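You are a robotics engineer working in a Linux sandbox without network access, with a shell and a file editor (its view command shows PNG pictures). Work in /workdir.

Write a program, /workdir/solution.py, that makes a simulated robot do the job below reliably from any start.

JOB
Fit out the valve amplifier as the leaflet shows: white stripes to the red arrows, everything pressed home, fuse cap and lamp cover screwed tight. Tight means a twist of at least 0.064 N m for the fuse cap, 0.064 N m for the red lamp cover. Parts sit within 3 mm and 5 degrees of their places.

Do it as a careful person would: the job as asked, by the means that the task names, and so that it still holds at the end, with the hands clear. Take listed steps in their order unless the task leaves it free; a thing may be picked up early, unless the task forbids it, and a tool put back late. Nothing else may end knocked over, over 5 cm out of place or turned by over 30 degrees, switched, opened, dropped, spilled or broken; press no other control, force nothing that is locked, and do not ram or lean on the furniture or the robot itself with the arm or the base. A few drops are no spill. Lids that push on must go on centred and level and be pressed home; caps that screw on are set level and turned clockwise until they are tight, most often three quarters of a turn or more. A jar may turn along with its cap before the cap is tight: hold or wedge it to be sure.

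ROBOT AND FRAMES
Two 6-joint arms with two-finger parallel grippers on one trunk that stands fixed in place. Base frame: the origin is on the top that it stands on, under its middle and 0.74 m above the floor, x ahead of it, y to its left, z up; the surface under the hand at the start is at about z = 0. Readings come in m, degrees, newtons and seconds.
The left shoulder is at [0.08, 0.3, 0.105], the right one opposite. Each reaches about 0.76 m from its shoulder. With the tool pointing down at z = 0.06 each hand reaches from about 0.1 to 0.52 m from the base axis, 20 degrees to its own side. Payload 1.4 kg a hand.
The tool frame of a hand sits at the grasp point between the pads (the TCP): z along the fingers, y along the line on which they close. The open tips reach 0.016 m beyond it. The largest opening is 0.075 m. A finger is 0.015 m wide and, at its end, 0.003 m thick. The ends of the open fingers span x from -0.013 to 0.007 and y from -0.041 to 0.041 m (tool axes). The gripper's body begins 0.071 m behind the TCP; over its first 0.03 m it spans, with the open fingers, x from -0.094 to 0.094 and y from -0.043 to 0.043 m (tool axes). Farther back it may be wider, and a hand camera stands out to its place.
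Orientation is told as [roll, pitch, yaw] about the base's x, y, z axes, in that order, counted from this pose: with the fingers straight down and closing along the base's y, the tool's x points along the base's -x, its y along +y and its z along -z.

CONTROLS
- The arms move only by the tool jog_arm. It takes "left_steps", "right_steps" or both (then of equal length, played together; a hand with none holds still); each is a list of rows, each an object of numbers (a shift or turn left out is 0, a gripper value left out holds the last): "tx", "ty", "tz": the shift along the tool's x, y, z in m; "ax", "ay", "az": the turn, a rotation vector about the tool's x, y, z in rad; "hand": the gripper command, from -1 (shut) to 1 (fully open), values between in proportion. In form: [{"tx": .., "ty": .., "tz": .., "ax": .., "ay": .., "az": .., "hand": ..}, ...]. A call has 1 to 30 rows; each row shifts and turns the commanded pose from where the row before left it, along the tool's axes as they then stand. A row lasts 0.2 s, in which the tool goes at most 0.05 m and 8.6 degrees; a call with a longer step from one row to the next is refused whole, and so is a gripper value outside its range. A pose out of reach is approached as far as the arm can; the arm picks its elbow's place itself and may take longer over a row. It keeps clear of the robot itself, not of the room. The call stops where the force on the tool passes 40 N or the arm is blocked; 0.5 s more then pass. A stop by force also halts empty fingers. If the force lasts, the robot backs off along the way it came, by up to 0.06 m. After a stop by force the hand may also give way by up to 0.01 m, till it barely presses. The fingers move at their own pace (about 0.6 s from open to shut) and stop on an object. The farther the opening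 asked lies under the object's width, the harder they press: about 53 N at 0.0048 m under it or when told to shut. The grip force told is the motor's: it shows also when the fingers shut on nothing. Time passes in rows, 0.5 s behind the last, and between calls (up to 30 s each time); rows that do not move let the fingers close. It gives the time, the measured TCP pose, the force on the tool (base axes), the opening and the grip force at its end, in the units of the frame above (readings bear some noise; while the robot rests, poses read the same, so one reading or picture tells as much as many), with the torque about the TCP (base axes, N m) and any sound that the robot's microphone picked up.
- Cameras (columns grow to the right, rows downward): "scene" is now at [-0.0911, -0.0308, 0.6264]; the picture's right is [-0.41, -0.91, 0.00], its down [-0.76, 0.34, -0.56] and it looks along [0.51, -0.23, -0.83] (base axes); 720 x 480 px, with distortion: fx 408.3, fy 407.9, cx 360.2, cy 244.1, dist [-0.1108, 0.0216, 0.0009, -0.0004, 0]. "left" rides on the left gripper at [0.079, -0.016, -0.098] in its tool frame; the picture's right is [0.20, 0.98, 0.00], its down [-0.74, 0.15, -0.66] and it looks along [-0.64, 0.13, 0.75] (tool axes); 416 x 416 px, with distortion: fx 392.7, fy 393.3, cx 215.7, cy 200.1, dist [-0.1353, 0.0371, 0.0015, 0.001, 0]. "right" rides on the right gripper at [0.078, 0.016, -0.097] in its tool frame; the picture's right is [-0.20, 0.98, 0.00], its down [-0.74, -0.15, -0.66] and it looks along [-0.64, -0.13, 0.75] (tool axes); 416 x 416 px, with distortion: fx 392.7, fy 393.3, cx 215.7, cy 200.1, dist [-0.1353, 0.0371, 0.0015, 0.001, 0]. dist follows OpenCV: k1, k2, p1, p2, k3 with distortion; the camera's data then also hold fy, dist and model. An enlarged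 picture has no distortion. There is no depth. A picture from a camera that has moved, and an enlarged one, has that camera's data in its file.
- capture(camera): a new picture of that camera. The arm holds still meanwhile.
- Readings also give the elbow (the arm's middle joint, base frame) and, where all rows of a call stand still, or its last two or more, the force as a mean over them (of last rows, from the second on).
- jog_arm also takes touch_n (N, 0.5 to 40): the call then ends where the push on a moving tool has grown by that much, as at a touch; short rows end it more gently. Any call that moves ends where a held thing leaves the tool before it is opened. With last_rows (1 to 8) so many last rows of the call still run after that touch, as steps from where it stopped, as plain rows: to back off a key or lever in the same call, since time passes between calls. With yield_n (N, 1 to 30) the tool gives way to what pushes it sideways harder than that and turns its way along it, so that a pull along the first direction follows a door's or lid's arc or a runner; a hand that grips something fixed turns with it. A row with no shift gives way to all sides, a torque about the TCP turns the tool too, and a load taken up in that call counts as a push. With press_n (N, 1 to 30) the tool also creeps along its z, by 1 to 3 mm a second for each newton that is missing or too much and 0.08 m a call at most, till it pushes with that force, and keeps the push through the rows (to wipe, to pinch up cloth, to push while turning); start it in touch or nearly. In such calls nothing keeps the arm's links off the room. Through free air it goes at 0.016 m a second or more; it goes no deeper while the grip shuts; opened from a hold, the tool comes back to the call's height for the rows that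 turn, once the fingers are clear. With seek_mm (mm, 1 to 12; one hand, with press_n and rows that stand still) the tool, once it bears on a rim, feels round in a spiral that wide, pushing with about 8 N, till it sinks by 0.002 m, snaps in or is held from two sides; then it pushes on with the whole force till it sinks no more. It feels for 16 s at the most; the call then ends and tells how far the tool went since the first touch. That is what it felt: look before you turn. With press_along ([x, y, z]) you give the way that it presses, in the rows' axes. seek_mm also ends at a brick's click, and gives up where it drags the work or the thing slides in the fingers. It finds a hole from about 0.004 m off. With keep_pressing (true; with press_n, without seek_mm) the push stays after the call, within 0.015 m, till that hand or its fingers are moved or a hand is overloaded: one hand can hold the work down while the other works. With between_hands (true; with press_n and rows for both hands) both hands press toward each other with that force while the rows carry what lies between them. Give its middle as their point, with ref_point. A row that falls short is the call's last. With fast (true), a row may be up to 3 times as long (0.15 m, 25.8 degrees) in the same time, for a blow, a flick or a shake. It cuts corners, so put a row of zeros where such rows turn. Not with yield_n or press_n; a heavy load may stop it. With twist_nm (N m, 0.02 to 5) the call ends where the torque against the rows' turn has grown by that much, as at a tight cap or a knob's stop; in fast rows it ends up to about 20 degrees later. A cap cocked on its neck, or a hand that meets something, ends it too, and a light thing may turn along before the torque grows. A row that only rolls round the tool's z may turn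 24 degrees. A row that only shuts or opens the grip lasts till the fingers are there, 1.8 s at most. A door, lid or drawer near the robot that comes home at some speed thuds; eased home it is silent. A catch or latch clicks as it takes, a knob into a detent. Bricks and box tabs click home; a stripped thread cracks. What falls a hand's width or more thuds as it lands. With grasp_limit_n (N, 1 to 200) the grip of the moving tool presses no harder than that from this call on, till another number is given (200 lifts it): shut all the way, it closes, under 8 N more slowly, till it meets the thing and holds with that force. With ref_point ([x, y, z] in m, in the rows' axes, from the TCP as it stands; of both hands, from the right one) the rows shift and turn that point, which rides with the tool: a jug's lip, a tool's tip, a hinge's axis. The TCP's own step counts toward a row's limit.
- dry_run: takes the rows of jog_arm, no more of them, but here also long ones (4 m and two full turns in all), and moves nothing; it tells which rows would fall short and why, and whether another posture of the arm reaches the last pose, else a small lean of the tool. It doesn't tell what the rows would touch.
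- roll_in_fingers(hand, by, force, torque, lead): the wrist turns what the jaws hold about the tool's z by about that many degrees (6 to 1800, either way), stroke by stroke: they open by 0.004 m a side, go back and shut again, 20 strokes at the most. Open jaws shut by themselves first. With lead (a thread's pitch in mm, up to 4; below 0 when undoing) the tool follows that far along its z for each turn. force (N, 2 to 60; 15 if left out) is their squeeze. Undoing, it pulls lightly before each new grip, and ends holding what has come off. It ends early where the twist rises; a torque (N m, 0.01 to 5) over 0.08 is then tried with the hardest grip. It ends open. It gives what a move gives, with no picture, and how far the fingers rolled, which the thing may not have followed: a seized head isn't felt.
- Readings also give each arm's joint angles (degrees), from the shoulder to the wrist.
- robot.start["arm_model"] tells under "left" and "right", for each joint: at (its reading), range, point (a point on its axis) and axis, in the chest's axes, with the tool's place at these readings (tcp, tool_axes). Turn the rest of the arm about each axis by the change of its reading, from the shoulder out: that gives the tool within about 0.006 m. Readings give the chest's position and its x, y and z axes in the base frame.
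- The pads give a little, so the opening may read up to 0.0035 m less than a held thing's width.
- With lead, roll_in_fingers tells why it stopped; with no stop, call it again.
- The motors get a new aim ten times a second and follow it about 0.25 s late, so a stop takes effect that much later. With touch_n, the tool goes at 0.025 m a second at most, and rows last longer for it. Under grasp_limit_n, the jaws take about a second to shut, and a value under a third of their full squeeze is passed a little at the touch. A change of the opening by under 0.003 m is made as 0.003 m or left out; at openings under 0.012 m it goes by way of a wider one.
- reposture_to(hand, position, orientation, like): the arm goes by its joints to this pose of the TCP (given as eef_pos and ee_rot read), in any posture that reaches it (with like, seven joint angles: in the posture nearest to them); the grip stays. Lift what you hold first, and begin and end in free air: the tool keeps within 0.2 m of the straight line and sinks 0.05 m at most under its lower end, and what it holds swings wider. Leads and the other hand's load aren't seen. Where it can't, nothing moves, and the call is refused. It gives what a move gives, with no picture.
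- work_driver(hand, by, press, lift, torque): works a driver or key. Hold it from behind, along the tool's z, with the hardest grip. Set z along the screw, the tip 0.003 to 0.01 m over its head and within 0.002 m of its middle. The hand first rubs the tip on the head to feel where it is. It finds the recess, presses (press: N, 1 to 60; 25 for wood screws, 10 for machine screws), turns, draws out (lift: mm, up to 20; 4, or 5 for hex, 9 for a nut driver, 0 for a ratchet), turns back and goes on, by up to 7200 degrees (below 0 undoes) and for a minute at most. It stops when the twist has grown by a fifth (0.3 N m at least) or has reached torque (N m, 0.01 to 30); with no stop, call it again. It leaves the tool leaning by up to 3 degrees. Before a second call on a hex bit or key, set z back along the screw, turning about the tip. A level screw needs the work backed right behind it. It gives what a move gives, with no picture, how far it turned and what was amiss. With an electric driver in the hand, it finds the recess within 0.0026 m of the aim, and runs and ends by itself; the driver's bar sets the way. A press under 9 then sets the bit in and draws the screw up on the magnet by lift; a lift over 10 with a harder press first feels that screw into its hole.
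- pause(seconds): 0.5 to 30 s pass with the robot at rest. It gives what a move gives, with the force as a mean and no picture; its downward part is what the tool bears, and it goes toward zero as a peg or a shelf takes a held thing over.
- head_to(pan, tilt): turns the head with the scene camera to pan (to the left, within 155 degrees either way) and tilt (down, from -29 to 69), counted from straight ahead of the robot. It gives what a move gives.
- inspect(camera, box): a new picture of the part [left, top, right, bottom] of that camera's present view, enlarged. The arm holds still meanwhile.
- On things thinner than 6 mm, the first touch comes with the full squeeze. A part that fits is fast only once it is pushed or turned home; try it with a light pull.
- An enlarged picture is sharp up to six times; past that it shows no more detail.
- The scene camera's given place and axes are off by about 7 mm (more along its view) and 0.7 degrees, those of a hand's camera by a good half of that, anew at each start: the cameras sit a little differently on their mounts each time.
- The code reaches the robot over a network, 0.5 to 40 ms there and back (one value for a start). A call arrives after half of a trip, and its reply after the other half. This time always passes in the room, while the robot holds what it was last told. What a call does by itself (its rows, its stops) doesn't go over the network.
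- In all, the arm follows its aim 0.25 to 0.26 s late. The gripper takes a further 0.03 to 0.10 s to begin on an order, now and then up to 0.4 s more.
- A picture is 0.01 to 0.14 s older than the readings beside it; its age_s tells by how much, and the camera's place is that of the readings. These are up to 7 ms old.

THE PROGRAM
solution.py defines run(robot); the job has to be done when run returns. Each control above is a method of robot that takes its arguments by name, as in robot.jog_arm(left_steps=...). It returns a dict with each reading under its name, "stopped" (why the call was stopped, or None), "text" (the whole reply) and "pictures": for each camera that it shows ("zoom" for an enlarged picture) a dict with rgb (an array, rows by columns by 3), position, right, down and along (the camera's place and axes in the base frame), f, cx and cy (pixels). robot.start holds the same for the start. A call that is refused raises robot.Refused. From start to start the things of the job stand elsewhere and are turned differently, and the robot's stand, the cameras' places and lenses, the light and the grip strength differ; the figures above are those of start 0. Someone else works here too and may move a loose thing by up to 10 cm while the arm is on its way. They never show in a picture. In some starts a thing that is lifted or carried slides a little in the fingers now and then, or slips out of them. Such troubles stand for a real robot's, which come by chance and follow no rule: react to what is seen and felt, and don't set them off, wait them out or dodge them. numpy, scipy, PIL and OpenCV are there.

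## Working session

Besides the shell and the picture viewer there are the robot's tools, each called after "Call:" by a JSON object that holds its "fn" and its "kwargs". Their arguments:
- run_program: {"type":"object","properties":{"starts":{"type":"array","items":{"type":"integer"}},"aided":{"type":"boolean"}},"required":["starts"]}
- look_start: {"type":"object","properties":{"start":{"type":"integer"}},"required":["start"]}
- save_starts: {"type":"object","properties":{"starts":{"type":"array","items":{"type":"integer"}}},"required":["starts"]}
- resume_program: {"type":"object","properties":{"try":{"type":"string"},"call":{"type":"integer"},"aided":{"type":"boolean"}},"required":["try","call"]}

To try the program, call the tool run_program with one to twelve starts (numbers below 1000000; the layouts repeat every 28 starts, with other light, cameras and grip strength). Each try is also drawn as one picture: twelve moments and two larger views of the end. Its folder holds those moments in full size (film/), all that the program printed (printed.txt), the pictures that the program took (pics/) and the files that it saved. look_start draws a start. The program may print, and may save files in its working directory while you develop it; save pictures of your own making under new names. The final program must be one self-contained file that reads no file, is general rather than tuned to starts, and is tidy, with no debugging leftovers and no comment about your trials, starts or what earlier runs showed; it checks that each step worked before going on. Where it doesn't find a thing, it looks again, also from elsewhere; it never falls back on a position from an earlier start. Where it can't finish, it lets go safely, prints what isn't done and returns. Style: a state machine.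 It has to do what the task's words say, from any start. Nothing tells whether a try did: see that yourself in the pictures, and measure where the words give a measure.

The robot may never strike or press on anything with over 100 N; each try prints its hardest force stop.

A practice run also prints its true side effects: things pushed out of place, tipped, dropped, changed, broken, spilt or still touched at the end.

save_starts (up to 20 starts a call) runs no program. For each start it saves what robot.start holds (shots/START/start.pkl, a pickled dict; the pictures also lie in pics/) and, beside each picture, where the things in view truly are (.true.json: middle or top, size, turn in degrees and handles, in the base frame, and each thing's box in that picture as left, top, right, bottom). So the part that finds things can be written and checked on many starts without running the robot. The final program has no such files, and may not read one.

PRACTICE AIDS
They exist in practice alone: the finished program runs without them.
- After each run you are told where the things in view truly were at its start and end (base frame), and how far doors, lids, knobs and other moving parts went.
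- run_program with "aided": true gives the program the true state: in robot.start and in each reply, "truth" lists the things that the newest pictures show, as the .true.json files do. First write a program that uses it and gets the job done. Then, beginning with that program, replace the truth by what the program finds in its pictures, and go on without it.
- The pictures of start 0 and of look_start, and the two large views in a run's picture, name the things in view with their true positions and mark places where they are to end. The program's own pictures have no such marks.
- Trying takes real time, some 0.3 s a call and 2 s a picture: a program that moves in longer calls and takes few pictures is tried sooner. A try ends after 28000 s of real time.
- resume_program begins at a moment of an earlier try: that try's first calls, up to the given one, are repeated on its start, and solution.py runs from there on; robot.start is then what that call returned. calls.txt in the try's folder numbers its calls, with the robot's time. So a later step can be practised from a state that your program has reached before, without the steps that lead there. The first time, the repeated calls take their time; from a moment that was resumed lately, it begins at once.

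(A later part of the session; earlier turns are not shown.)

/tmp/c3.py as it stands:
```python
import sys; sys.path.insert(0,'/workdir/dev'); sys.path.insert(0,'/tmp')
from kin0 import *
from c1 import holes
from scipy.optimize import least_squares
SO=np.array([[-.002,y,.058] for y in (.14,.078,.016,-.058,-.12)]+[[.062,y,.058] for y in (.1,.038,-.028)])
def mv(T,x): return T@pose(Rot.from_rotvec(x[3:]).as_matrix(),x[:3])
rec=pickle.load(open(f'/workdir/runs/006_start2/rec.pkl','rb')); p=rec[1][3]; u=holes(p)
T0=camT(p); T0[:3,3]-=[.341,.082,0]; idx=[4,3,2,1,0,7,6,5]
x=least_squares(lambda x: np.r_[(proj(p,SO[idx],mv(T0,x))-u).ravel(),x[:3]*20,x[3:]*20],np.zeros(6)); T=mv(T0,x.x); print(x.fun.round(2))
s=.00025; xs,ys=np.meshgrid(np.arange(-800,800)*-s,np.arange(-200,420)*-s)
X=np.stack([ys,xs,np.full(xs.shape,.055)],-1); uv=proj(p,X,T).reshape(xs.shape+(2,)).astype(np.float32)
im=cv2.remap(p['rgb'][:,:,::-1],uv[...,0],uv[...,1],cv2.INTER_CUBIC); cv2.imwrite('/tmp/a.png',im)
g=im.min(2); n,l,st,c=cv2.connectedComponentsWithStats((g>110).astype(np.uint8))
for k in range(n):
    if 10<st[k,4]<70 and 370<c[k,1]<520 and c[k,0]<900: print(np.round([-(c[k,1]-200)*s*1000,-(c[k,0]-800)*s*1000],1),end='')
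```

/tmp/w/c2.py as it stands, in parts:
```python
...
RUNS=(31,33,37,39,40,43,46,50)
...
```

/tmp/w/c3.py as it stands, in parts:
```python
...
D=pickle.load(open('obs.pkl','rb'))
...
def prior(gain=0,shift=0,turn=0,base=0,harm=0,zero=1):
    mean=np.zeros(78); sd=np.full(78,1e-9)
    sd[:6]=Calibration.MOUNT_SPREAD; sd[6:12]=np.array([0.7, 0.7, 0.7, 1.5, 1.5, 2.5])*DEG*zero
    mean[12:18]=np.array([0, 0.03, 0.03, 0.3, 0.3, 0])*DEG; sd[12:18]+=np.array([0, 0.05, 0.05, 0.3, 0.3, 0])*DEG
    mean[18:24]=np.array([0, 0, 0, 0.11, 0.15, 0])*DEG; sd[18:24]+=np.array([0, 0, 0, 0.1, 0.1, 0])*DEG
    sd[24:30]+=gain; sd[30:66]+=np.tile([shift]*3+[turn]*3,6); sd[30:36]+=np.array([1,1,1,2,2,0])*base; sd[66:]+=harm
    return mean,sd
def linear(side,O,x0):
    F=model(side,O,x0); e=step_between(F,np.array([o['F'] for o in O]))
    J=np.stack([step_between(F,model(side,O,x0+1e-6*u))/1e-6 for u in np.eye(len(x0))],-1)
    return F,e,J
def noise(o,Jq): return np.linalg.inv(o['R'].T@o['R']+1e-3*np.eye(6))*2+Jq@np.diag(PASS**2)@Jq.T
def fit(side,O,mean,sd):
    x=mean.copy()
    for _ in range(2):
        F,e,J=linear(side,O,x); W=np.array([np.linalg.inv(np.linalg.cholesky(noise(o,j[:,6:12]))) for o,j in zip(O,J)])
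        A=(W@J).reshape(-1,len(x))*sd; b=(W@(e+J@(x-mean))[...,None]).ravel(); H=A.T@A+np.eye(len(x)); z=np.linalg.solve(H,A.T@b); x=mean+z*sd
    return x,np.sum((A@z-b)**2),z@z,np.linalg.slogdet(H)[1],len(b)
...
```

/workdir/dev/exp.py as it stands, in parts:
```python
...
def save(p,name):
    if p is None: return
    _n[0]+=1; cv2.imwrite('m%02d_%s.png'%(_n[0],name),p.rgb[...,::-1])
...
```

```bash
cd /tmp/w; cat > c4.py <<'EOF'
from c3 import *
for n in RUNS:
    for s in SIDES:
        O=[o for o in D[n][1] if o['cam']==s]; r=fit(s,O,*prior(base=.007)); x=r[0]
        print(n,s,len(O),'chi/n %.2f prior %.1f'%(r[1]/r[4],r[2]),'base',x[30:33]*1000,x[33:35]/DEG,'mount',x[:3]*1000,x[3:6]/DEG,'zero',x[6:12]/DEG,'flex',x[13:17]/DEG,'sag',x[21:23]/DEG)
EOF
python3 c4.py
```

```text
31 left 13 chi/n 0.26 prior 6.7 base [-5.7  0.8  2. ] [ 0.13 -0.32] mount [-2.9  -0.63  7.04] [0.21 0.15 0.19] zero [ 0.35  0.24 -0.32 -1.33  1.31  2.19] flex [0.01 0.03 0.36 0.37] sag [0.1  0.16]
31 right 50 chi/n 0.36 prior 10.4 base [12.06  1.43 -0.51] [-0.09 -0.56] mount [-2.26 -1.98 -1.7 ] [0.38 0.1  0.14] zero [ 0.25  0.11  0.24  2.52  0.65 -0.92] flex [0.05 0.05 0.38 0.42] sag [0.15 0.21]
33 left 25 chi/n 0.32 prior 5.4 base [ 6.43 -0.85 -0.3 ] [ 0.36 -0.5 ] mount [ 0.62  1.88 -0.69] [-0.15  0.28  0.25] zero [ 0.19  0.27  0.31  1.33  0.4  -1.45] flex [0.01 0.01 0.2  0.35] sag [0.08 0.15]
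33 right 42 chi/n 0.31 prior 5.7 base [-3.01 -1.69  1.31] [-0.06 -0.22] mount [ 0.17 -4.53  3.16] [-0.05  0.2   0.21] zero [-0.39 -0.12  0.24 -1.03 -0.85  2.02] flex [0.04 0.03 0.26 0.23] sag [0.09 0.12]
37 left 13 chi/n 0.23 prior 13.7 base [-12.07  -5.41  -2.22] [-0.29 -0.7 ] mount [-0.44  1.   -2.51] [ 0.21 -0.16 -0.09] zero [ 0.59 -0.32 -0.05 -2.62  2.7  -1.01] flex [0.06 0.02 0.41 0.21] sag [0.06 0.13]
37 right 66 chi/n 0.27 prior 5.5 base [ 0.41  2.07 -0.31] [-0.13 -0.74] mount [-0.06  0.14 -1.18] [0.46 0.1  0.01] zero [ 0.31  0.19  0.06 -0.27  0.47 -3.27] flex [0.05 0.05 0.23 0.23] sag [0.11 0.11]
39 left 15 chi/n 0.39 prior 7.7 base [-3.26  4.28  0.76] [ 0.22 -0.79] mount [ 1.24 -2.58 -0.12] [-0.   -0.1  -0.25] zero [-0.1   0.33  0.04 -0.77 -0.42  4.63] flex [0.05 0.02 0.41 0.23] sag [0.13 0.16]
39 right 45 chi/n 0.44 prior 19.8 base [11.67  4.59 -2.53] [-0.16 -0.43] mount [-0.39 -2.18  4.57] [0.07 0.2  0.16] zero [ 1.19 -0.19 -0.08  2.88  3.9  -0.87] flex [0.07 0.03 0.35 0.4 ] sag [0.17 0.17]
40 left 28 chi/n 0.41 prior 20.9 base [13.58  0.81 -5.54] [-0.04 -0.46] mount [ 2.41 -6.59 -4.21] [0.29 0.17 0.04] zero [ 0.21  0.25 -0.73  4.12  0.57  1.23] flex [0.04 0.03 0.35 0.25] sag [0.08 0.13]
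40 right 21 chi/n 0.20 prior 6.5 base [ 8.97 -0.58  0.38] [ 0.08 -0.77] mount [-0.3   1.67  1.23] [0.05 0.1  0.05] zero [-0.19  0.28  0.58  1.47 -1.26 -2.07] flex [0.04 0.04 0.32 0.39] sag [0.12 0.14]
43 left 8 chi/n 0.44 prior 14.4 base [14.05  0.16 -1.65] [ 0.29 -0.91] mount [-0.7   1.69 -0.7 ] [0.13 0.   0.1 ] zero [-0.18  0.74  0.25  3.34 -0.31 -2.61] flex [0.04 0.04 0.51 0.35] sag [0.12 0.2 ]
43 right 33 chi/n 0.35 prior 4.0 base [1.49 2.07 1.34] [-0.04 -0.17] mount [1.58 1.62 3.15] [-0.02  0.29  0.19] zero [ 0.28 -0.4   0.41 -0.04  1.15 -0.38] flex [0.04 0.03 0.37 0.43] sag [0.13 0.1 ]
46 left 6 chi/n 0.21 prior 11.0 base [ 4.4  -4.32  0.17] [ 0.3 -0.9] mount [ 2.33  1.13 -0.5 ] [-0.07  0.34  0.28] zero [ 0.62  0.62 -0.28  1.34  2.27 -3.  ] flex [0.04 0.03 0.41 0.32] sag [0.12 0.15]
46 right 29 chi/n 0.27 prior 9.0 base [ 9.42  0.32 -1.75] [ 0.11 -0.49] mount [ 1.88 -3.89 -6.87] [-0.26  0.23  0.1 ] zero [ 0.23  0.08 -0.04  2.26  0.64 -0.55] flex [0.04 0.03 0.28 0.36] sag [0.14 0.15]
50 left 9 chi/n 0.35 prior 6.3 base [ 9.25 -0.21 -0.67] [ 0.44 -0.32] mount [0.76 1.18 3.58] [-0.03  0.1   0.08] zero [ 0.3   0.18  0.01  2.39  1.07 -0.7 ] flex [0.02 0.02 0.24 0.33] sag [0.1  0.15]
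50 right 53 chi/n 0.28 prior 9.1 base [-7.31  0.47  2.34] [-0.03 -0.83] mount [ 2.89 -1.44 -5.26] [-0.33 -0.16 -0.28] zero [ 0.14  0.26  0.28 -2.33  0.18 -1.01] flex [0.05 0.06 0.22 0.36] sag [0.13 0.14]
```

```bash
cd /tmp/w; cat > c5.py <<'EOF'
from c3 import *
import c3
def run(name,mean,sd,show=False):
    tot=np.zeros(4); X=[]; E=[]
    for n in RUNS:
        for s in SIDES:
            O=[o for o in D[n][1] if o['cam']==s]; r=fit(s,O,mean,sd); tot+=r[1:]; X.append(r[0])
            if show:
                F,e,J=linear(s,O,r[0]); 
                for o,ee,j in zip(O,e,J):
                    Jq=j[:,6:12]; N=noise(o,Jq); E.append(np.diag(c3.PASS**2)@Jq.T@np.linalg.solve(N,ee))
    print(name,'chi %.0f prior %.0f logdet %.0f n %d'%tuple(tot),'evidence %.0f'%tot[:3].sum(),flush=True)
    if show: print('passing sd',np.std(E,0)/DEG*100)
    return np.array(X)
def pr(tilt=.3,**k):
    m,s=prior(**k); s[30:33]=.008,.004,.003; s[33:35]=tilt*DEG+1e-9; m[34]=-.55*DEG*(tilt>0); s[6:12]=np.array([.5,.4,.4,2,1.7,2.2])*DEG; return m,s
if __name__=='__main__':
    run('shift only',*pr(0))
    X=run('shift+tilt',*pr(),show=True); np.save('X.npy',X)
    for nm,sl,u in(('mount',slice(0,3),MM),('mount',slice(3,6),DEG),('zero',slice(6,12),DEG),('flex',slice(12,18),DEG),('sag',slice(18,24),DEG),('base',slice(30,33),MM),('tilt',slice(33,35),DEG)): print(nm,X[:,sl].mean(0)/u,X[:,sl].std(0)/u)
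    c3.PASS*=.6
    run('tight',*pr())
    for name,k in [('gain',dict(gain=.002)),('shift',dict(shift=.0003)),('turn',dict(turn=.08*DEG)),('harm',dict(harm=.1*DEG))]: run(name,*pr(**k))
    sg=np.tile([1,-1],8)[:,None]; Z=X[:,6:12]/DEG; Y=np.hstack([X[:,30:33]/MM,X[:,33:35]/DEG])*np.hstack([sg*0+1,sg,sg*0+1,sg,sg*0+1])
    A=np.hstack([Z,np.ones((16,1))]); c=np.linalg.lstsq(A,Y,rcond=None)[0]; print(c.T,(Y-A@c).std(0)*np.sqrt(16/9))
EOF
python3 c5.py
```

```text
shift only chi 1460 prior 184 logdet 1356 n 2736 evidence 3000
shift+tilt chi 886 prior 157 logdet 1421 n 2736 evidence 2463
passing sd [8.88 2.39 1.89 5.02 5.25 3.67]
mount [ 0.42 -0.84 -0.05] [1.58 2.53 3.63]
mount [0.06 0.12 0.07] [0.21 0.15 0.17]
zero [ 0.24  0.13  0.05  0.85  0.78 -0.48] [0.35 0.21 0.2  2.01 1.28 2.02]
flex [0.   0.04 0.03 0.33 0.34 0.  ] [0.   0.01 0.02 0.09 0.08 0.  ]
sag [0.   0.   0.   0.11 0.15 0.  ] [0.   0.   0.   0.02 0.03 0.  ]
base [ 3.8   0.12 -0.58] [7.97 2.56 1.69]
tilt [ 0.05 -0.58] [0.16 0.19]
tight chi 1600 prior 172 logdet 1609 n 2736 evidence 3382
gain chi 1540 prior 179 logdet 1708 n 2736 evidence 3427
shift chi 1530 prior 189 logdet 1664 n 2736 evidence 3383
turn chi 1513 prior 190 logdet 1684 n 2736 evidence 3387
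harm chi 1522 prior 190 logdet 1712 n 2736 evidence 3423
[[ 5.14 -0.74  4.25  3.95 -1.58 -0.06  0.33]
 [ 2.89  1.4   0.23  0.12 -1.94  0.76 -0.03]
 [ 1.72  2.29  4.68 -0.59 -0.21  0.22 -0.77]
 [-0.04  0.66  0.49  0.02  0.09  0.03 -0.09]
 [ 0.02 -0.67 -0.13  0.03 -0.03  0.03 -0.48]] [0.55 0.5  1.08 0.11 0.17]
```

```bash
cd /workdir; cp -r src bak/src_1950; grep -n "arm_root\|functools.cache\|tool_pose\|link_frames" src/*.py | cut -c1-190; cat /tmp/w/sub.py; sed -n 1,20p src/10_geometry.py
```

```text
src/10_geometry.py:128:def arm_root(side):
src/10_geometry.py:132:def link_frames(side, joints):
src/10_geometry.py:136:    place = arm_root(side) + turn[..., 0] * SHOULDER_OFFSET
src/10_geometry.py:148:def tool_pose(side, joints):
src/10_geometry.py:149:    return link_frames(side, joints)[-1]
src/10_geometry.py:155:    wrist = tool[..., :3, 3] - turn @ WRIST_TO_TCP - arm_root(side)
src/10_geometry.py:187:    upper, fore, wrist, end, tool = link_frames(side, joints)
src/20_calibration.py:215:        return lambda state: tool_pose(side, read + self.joint_errors(side, torques, state)) @ self.mount(side, state)
src/20_calibration.py:327:        raised = shifted(tool_pose(side, joints), 0.8 * np.clip(level - point[2], -0.007, 0.007) * UP)
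src/30_rig.py:27:    return joints + slopes(lambda posture: apply(tool_pose(side, posture), point), joints)[1].T @ force / STIFFNESS
src/30_rig.py:62:        return tool_pose(side, self.joints(side))
src/30_rig.py:128:        for target in tool_pose(side, np.clip(joints - errors, JOINT_LOW, JOINT_HIGH)):
src/30_rig.py:149:        joints = joints_for(side, shifted(tool, 0.002 * unit(arm_root(side) * (1, 1, 0) - tool[:3, 3])))
src/30_rig.py:153:        return "no clear posture" not in self.call("dry_run", **{side + "_steps": rows_through([self.commanded[side], *tool_pose(side, way)])})["text"]
src/40_space.py:97:    frames = link_frames(side, np.reshape(joints, (-1, 6)))
src/40_space.py:105:    upper, *_, tool = link_frames(side, np.reshape(joints, (-1, 6)))
src/40_space.py:116:    upper, fore, wrist, _, tool = link_frames(side, joints)
src/40_space.py:161:    for root in (pose(place=arm_root(side) * (1, 1, 0)) for side in SIDES):
src/40_space.py:190:        tool = tool_pose(self.side, joints)
src/40_space.py:191:        inward = unit((arm_root(self.side) - tool[:3, 3]) * (1, 1, 0))
src/40_space.py:201:        end_gaps, end_places = self.all_gaps(ends)[:, None] - 0.0015, tool_pose(self.side, ends)[:, :3, 3]
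src/40_space.py:205:            away = np.linalg.norm(tool_pose(self.side, joints)[:, None, :3, 3] - end_places, axis=-1)
src/40_space.py:239:            tools = tool_pose(self.side, joints)
src/50_parts.py:276:        reach = np.min([np.linalg.norm(points - arm_root(side), axis=1) for side in SIDES], 0)
src/60_vision.py:36:@functools.cache
src/60_vision.py:93:@functools.cache
src/70_plan.py:18:@functools.cache
src/70_plan.py:65:    back, inward = -tool[:3, 2], unit((arm_root(router.side) - tool[:3, 3]) * (1, 1, 0))
src/70_plan.py:128:    reach = np.min([abs(np.linalg.norm(spots - arm_root(side) * (1, 1, 0), axis=1) - 0.3) for side in SIDES], 0)
src/70_plan.py:209:        turn = axis_turn(2, heading(self.part.middle - arm_root(self.side))) @ axis_turn(1, pitch) @ axis_turn(0, slant)
src/70_plan.py:300:            tool = tool_pose(side, ways.joints[index])
src/70_plan.py:352:        tool = tool_pose(side, ways.joints[index])
src/85_hands.py:182:        across = link_frames(arms.side, joints_for(arms.side, self.tool_at(frame, place.rim)))[0][:3, 1]
def sub(f,a,b,n=1):
    f='/workdir/src/'+f.replace('.py','')+'.py' if '/' not in f else f
    s=open(f).read(); assert s.count(a)>=1,(f,a); assert n==0 or s.count(a)==1,('many',f,a); open(f,'w').write(s.replace(a,b))
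def between(f,a,z,b):
    """replace from a up to (not including) z"""
    f='/workdir/src/'+f.replace('.py','')+'.py' if '/' not in f else f
    s=open(f).read(); assert s.count(a)==1,(f,a,s.count(a)); i=s.index(a); j=s.index(z,i+1) if z else len(s); open(f,'w').write(s[:i]+b+s[j:])
"""Fits out the valve amplifier in the order of its leaflet."""
import copy
import enum
import functools
import itertools
from dataclasses import dataclass, field

import cv2
import numpy as np
from scipy.ndimage import minimum_filter1d
from scipy.sparse.csgraph import dijkstra
from scipy.spatial import ConvexHull
from scipy.spatial.transform import Rotation

# ----------------------------------------------------------------------------
# Geometry and kinematics (metres and radians; poses are 4 x 4 matrices)
# ----------------------------------------------------------------------------

DEG, MM = np.pi / 180, 0.001
UP = np.array([0.0, 0.0, 1.0])
```

```bash
cd /workdir; cat src/40_space.py
```

```text
# ----------------------------------------------------------------------------
# Obstacles, the arm's own shape, and routes between postures
# ----------------------------------------------------------------------------

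FAR, FLOOR_GIVE = 0.06, 0.002
TIP_Z, FINGER_EDGE_X = 0.016, 0.007


@dataclass
class Solid:
    """A box, or a cylinder round its z, given by the pose of its middle and its half sizes."""

    frame: np.ndarray
    half: np.ndarray
    is_round: bool = False

    def distance(self, points):
        local = abs((points - self.frame[:3, 3]) @ self.frame[:3, :3])
        if self.is_round:
            beyond = np.stack([np.hypot(local[..., 0], local[..., 1]), local[..., 2]], -1) - self.half[1:]
        else:
            beyond = local - self.half
        return np.linalg.norm(np.maximum(beyond, 0), axis=-1) + np.minimum(beyond.max(-1), 0)

    def corners(self):
        if self.is_round:
            outline = [(np.cos(a), np.sin(a), z) for a in np.arange(16) * np.pi / 8 for z in (-1, 1)]
        else:
            outline = list(itertools.product((-1, 1), repeat=3))
        return apply(self.frame, outline * self.half)


def box(frame, low, high):
    return Solid(frame @ pose(place=np.add(low, high) / 2), np.subtract(high, low) / 2)


def cylinder(frame, radius, bottom, top, centre=(0.0, 0.0)):
    return Solid(frame @ pose(place=(*centre, (bottom + top) / 2)), np.array([radius, radius, (top - bottom) / 2]), True)


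def rod(start, end, radius):
    return cylinder(along_axis(np.subtract(end, start), start), radius, 0, np.linalg.norm(np.subtract(end, start)))


def gaps(solids, centres, radii, floor=True):
    """The least distance, up to FAR, between the solids and each set of spheres."""
    flat, radii = centres.reshape(-1, 3), np.broadcast_to(radii, centres.shape[:-1]).ravel()
    least = np.minimum(flat[:, 2] - radii + FLOOR_GIVE, FAR) if floor else np.full(len(flat), FAR)
    x, y, z = np.ascontiguousarray(flat.T)
    low, high, reach = flat.min(0, initial=np.inf), flat.max(0, initial=-np.inf), radii + FAR
    for solid in solids:
        middle, extent = solid.frame[:3, 3], abs(solid.frame[:3, :3]) @ solid.half
        if np.all((middle + extent + 2 * FAR > low) & (middle - extent - 2 * FAR < high)):
            near = np.flatnonzero((abs(x - middle[0]) < extent[0] + reach) & (abs(y - middle[1]) < extent[1] + reach)
                                  & (abs(z - middle[2]) < extent[2] + reach))
            least[near] = np.minimum(least[near], solid.distance(flat[near]) - radii[near])
    return least.reshape(centres.shape[:-1]).min(-1)


def finger_back(z):
    """How far the finger's slanted edge reaches along the tool's x."""
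    return np.interp(z, (-0.058, -0.04, TIP_Z), (-0.095, -0.058, -0.007))


def finger_thickness(z):
    return np.interp(z, (-0.058, -0.02, TIP_Z), (0.028, 0.012, 0.003))


def hand_spheres(side, opening):
    """Spheres (x, y, z, radius) that fill the hand, in the tool's frame."""
    spheres = []
    for z in (0.0145, 0.008, 0.0, -0.01, -0.022, -0.036, -0.052):
        thickness = finger_thickness(z)
        radius = min(thickness / 2, 0.006)
        for x in np.linspace(FINGER_EDGE_X - radius, finger_back(z) + radius, 2 if z > 0 else 3 if z > -0.03 else 4):
            for out in {radius, thickness - radius}:
                spheres += [(x, sign * (opening / 2 + out), z, radius) for sign in (-1, 1)]
    spheres += [(x, y, -0.076, 0.016) for x in (-0.084, -0.059, -0.034, -0.009) for y in (-0.031, 0, 0.031)]
    spheres += [(-0.044, 0, z, 0.032) for z in (-0.11, -0.145)] + [(-0.085, 0, -0.102, 0.018)]
    spheres += [(x, -0.016 * SIDES[side] * (x + 0.02) / 0.1, -0.122, 0.01) for x in (0.0, 0.025, 0.05)]
    return np.array(spheres + [(0.085, -0.016 * SIDES[side], -0.109, 0.022)])


LINK_SPHERES = [np.array(spheres) for spheres in (
    [(0, 0, 0.18, 0.048), (0, 0, UPPER_ARM, 0.06)],
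    [(0.03, 0, 0.05, 0.058)] + [(x, 0, 0.06, 0.042) for x in (0.09, 0.15, 0.2)],
    [(0, 0, 0, 0.045), (0.05, 0, -0.02, 0.04), (0.06, 0, -0.065, 0.045), (0, 0, -WRIST_DROP, 0.036)])]
KEEP_OFF = [(rod(start, end, 0), distances) for start, end, distances in (
    ((0.06, 0.3, 0), (0.06, 0.3, 0.105), (0.139, 0, 0.082)), ((0.06, 0.22, -0.02), (0.06, 0.38, -0.02), (0.142, 0, 0.087)),
    ((0.06, -0.3, 0), (0.06, -0.3, 0.105), (0.139, 0, 0.082)), ((0.06, -0.22, -0.02), (0.06, -0.38, -0.02), (0.142, 0.163, 0.087)),
    ((0, 0, -0.1), (0, 0, 0), (0.147, 0, 0)), ((0, 0, 0.15), (-0.1, 0, 0.57), (0, 0.095, 0)))]


def arm_spheres(side, joints, on_tool):
    """Centres and radii of the spheres of the arm's links and of those that ride on the tool."""
    frames = link_frames(side, np.reshape(joints, (-1, 6)))
    sets = LINK_SPHERES + [on_tool]
    centres = [apply(frame, spheres[..., :3]) for frame, spheres in zip(frames[:3] + frames[-1:], sets)]
    return np.concatenate(centres, -2), np.concatenate([spheres[..., 3].ravel()[:spheres.shape[-2]] for spheres in sets])


def own_arm_gaps(side, joints):
    """How far palm, knuckles and camera are from where the robot would stop them: near the upper arm, an arm's foot or the mast."""
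    upper, *_, tool = link_frames(side, np.reshape(joints, (-1, 6)))
    points = [(-0.035, 0, -0.055), (-0.01, 0, -0.08), (0.085, -0.016 * SIDES[side], -0.109)]
    least = rod((0, 0, 0), (0, 0, UPPER_ARM), 0).distance(apply(inverse(upper) @ tool, points)) - (0.11, 0, 0.062)
    points = apply(tool, points) * (1, SIDES[side], 1)
    for bar, keep_off in KEEP_OFF:
        least = np.minimum(least, bar.distance(points) - keep_off)
    return least.min(-1)


def arm_solids(side, joints):
    """The arm and its hand, without the fingers."""
    upper, fore, wrist, _, tool = link_frames(side, joints)
    lens = (0.085, -0.016 * SIDES[side], -0.109)
    return [rod(upper[:3, 3], fore[:3, 3], 0.045), rod(apply(fore, (-0.06, 0, 0.03)), apply(fore, (0.07, 0, 0.03)), 0.065),
            rod(apply(fore, (0, 0, 0.06)), wrist[:3, 3], 0.045), box(wrist, (-0.045, -0.045, -0.11), (0.105, 0.045, 0.045)),
            box(tool, (-0.1, -0.047, -0.095), (0.008, 0.047, -0.058)), cylinder(tool, 0.033, -0.17, -0.09, (-0.044, 0)),
            rod(apply(tool, (-0.02, 0, -0.122)), apply(tool, lens), 0.009), box(tool @ pose(place=lens), [-0.02] * 3, [0.02] * 3)]


def idle_arm(side, joints):
    """The space that the other arm has to keep out of."""
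    return [Solid(solid.frame, solid.half + 0.025, solid.is_round) for solid in arm_solids(side, joints)]


def finger_corners(tool, opening):
    """The corner points of each of the two fingers."""
    corners = np.array([(x, opening / 2 + out, z) for z in (TIP_Z, -0.04, -0.058)
                        for x, out in ((FINGER_EDGE_X, 0), (FINGER_EDGE_X, finger_thickness(z)), (finger_back(z), 0))])
    return [apply(tool, corners * (1, sign, 1)) for sign in (-1, 1)]


class Screens:
    """Convex bodies, given by their corners, that hide what is behind them."""

    def __init__(self, bodies):
        self.planes = [np.unique(ConvexHull(corners).equations.round(7), axis=0) for corners in bodies]
        self.middles = np.reshape([corners.mean(0) for corners in bodies], (-1, 3))
        self.radii = np.array([np.linalg.norm(corners - corners.mean(0), axis=1).max() for corners in bodies])

    def hide(self, eye, points):
        rays = np.reshape(points, (-1, 3)) - eye
        hidden = np.zeros(len(rays), bool)
        if len(rays):
            way, distances = unit(rays.mean(0)), np.linalg.norm(self.middles - eye, axis=1)
            apart = np.arccos(np.clip(unit(self.middles - eye) @ way, -1, 1)) - np.arcsin(np.minimum(self.radii / distances, 1))
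            for index in np.flatnonzero((apart < np.arccos(min((unit(rays) @ way).min(), 1))) | (distances < self.radii)):
                planes = self.planes[index]
                start, slope = planes[:, :3] @ eye + planes[:, 3], rays @ planes[:, :3].T
                if start.max() > 0 and not np.any((start > 0) & (start + slope.min(0) > 0)):
                    reach = -start / np.where(abs(slope) < 1e-12, 1e-12, slope)
                    hidden |= np.where(slope < 0, reach, 0).max(1) < np.where(slope >= 0, reach, 1).min(1).clip(max=0.995)
        return hidden.reshape(np.shape(points)[:-1])


def trunk_solids():
    solids = [cylinder(pose(), 0.056, -0.1, 0.03), rod((0, 0, 0), (-0.01, 0, 0.2), 0.035), rod((0, 0, 0.15), (-0.1, 0, 0.57), 0.035)]
    for root in (pose(place=arm_root(side) * (1, 1, 0)) for side in SIDES):
        solids += [cylinder(root, 0.047, 0, 0.14), box(root, (-0.039, -0.104, -0.1), (0.039, 0.104, 0.002))]
    return solids


def sweep(start, end):
    """The size of a joint move, roughly in rows at the plain pace."""
    return np.max(abs(end - start) / (np.array([6, 6, 6.5, 8, 8, 8]) * DEG), axis=-1)


class Router:
    """Finds routes for one arm, with what rides on its tool, among solids."""

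    ROOM, RANGE = 0.022, (JOINT_LOW + 7 * DEG, JOINT_HIGH - 7 * DEG)

    def __init__(self, side, solids, on_tool):
        self.side, self.solids, self.on_tool = side, solids, on_tool

    def all_gaps(self, joints):
        """How far the arm is from the solids, from losing its way, and from where the robot might stop it as too near to itself."""
        return np.array([gaps(self.solids, *arm_spheres(self.side, joints, self.on_tool)), wrist_room(joints), own_arm_gaps(self.side, joints)])

    def gaps(self, joints):
        """The least gap; nearness to the robot itself is no danger, and is made to count for little."""
        solid, wrist, own = self.all_gaps(joints)
        return np.min([solid, wrist, np.maximum(own, 0.0025 + 0.1 * own)], 0)

    def ways_out(self, joints):
        """Postures above this one and nearer to the shoulder."""
        tool = tool_pose(self.side, joints)
        inward = unit((arm_root(self.side) - tool[:3, 3]) * (1, 1, 0))
        shifts = [UP * up + inward * back for up, back in ((0.03, 0), (0.07, 0), (0.12, 0), (0.07, 0.04), (0.13, 0.06), (0.19, 0.1))]
        found = joints_for(self.side, np.array([shifted(tool, shift) for shift in shifts + [-0.06 * tool[:3, 2]]]))
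        raised = [joints - np.array([0, bend, 0, 0, 0, 0]) * DEG for bend in (8, 18, 32)]
        folded = [np.r_[joints[0], np.array([-20, 100, 60, 90]) * DEG, joints[5]]]
        return np.clip(np.concatenate([found[~np.isnan(found).any(1)], raised, folded]), *self.RANGE)

    def route(self, start, goal):
        """Postures from the start to the goal, joined by free straight joint moves."""
        ends = np.array([start, goal])
        end_gaps, end_places = self.all_gaps(ends)[:, None] - 0.0015, tool_pose(self.side, ends)[:, :3, 3]

        def is_free(first, second):
            joints = np.linspace(first, second, 2 + int(4 * sweep(first, second)))
            away = np.linalg.norm(tool_pose(self.side, joints)[:, None, :3, 3] - end_places, axis=-1)
            return np.all(self.all_gaps(joints) >= np.minimum(self.ROOM, (end_gaps + 0.2 * np.maximum(away - 0.02, 0)).min(-1)))

        if is_free(start, goal):
            return ends
        nodes = np.concatenate([ends, self.ways_out(start), self.ways_out(goal)])
        chance = np.random.default_rng(0)
        blocked = np.zeros((2, 2), bool)
        for _ in range(4):
            blocked = np.pad(blocked, (0, len(nodes) - len(blocked)))
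            lengths, checked = sweep(nodes[:, None], nodes) + 1, set()
            for _ in range(120):
                length, before = dijkstra(np.where(blocked, 0, lengths), indices=0, return_predecessors=True)
                if np.isinf(length[1]):
                    break
                chain = [1]
                while chain[-1]:
                    chain.append(before[chain[-1]])
                for edge in zip(chain, chain[1:]):
                    if edge not in checked and not is_free(*nodes[list(edge)]):
                        blocked[edge] = blocked[edge[::-1]] = True
                        break
                    checked.add(edge)
                else:
                    return nodes[chain[::-1]]
            more = np.clip(nodes[chance.integers(len(nodes), size=60)] + chance.normal(0, 14 * DEG, (60, 6)), *self.RANGE)
            nodes = np.concatenate([nodes, more[np.argsort(-self.gaps(more), kind="stable")[:12]]])
        raise Trouble("no free route")

    def rows(self, route):
        """A posture for each row: quick in open space, slow near things, near the joints' ends, round corners and at both ends."""
        rows = []
        for first, second in zip(route, route[1:]):
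            joints = np.linspace(first, second, 3 + int(4 * sweep(first, second)))
            tools = tool_pose(self.side, joints)
            steps = step_between(tools[:-1], tools[1:])
            pace = np.interp(minimum_filter1d(self.gaps(joints), 5)[1:], (0.005, 0.025, FAR), (0.45, 1.0, 2.0))
            pace = np.minimum(pace, np.interp(joint_margin(joints[1:]), (3 * DEG, 9 * DEG), (0.8, 2.0)))
            times = np.maximum(np.linalg.norm(steps[:, :3], axis=1) / 0.047, np.linalg.norm(steps[:, 3:], axis=1) / (9 * DEG))
            done = np.cumsum(times) - times / 2
            pace = np.minimum(pace, np.sqrt(0.25 + 1.2 * np.minimum(done, times.sum() - done)))
            clock = np.r_[0, np.cumsum(np.maximum(times / pace, 1e-6))]
            ticks = np.linspace(0, clock[-1], 1 + int(np.ceil(clock[-1])))[1:]
            rows += list(first + np.interp(ticks, clock, np.linspace(0, 1, len(clock)))[:, None] * (second - first))
        return np.array(rows)
```

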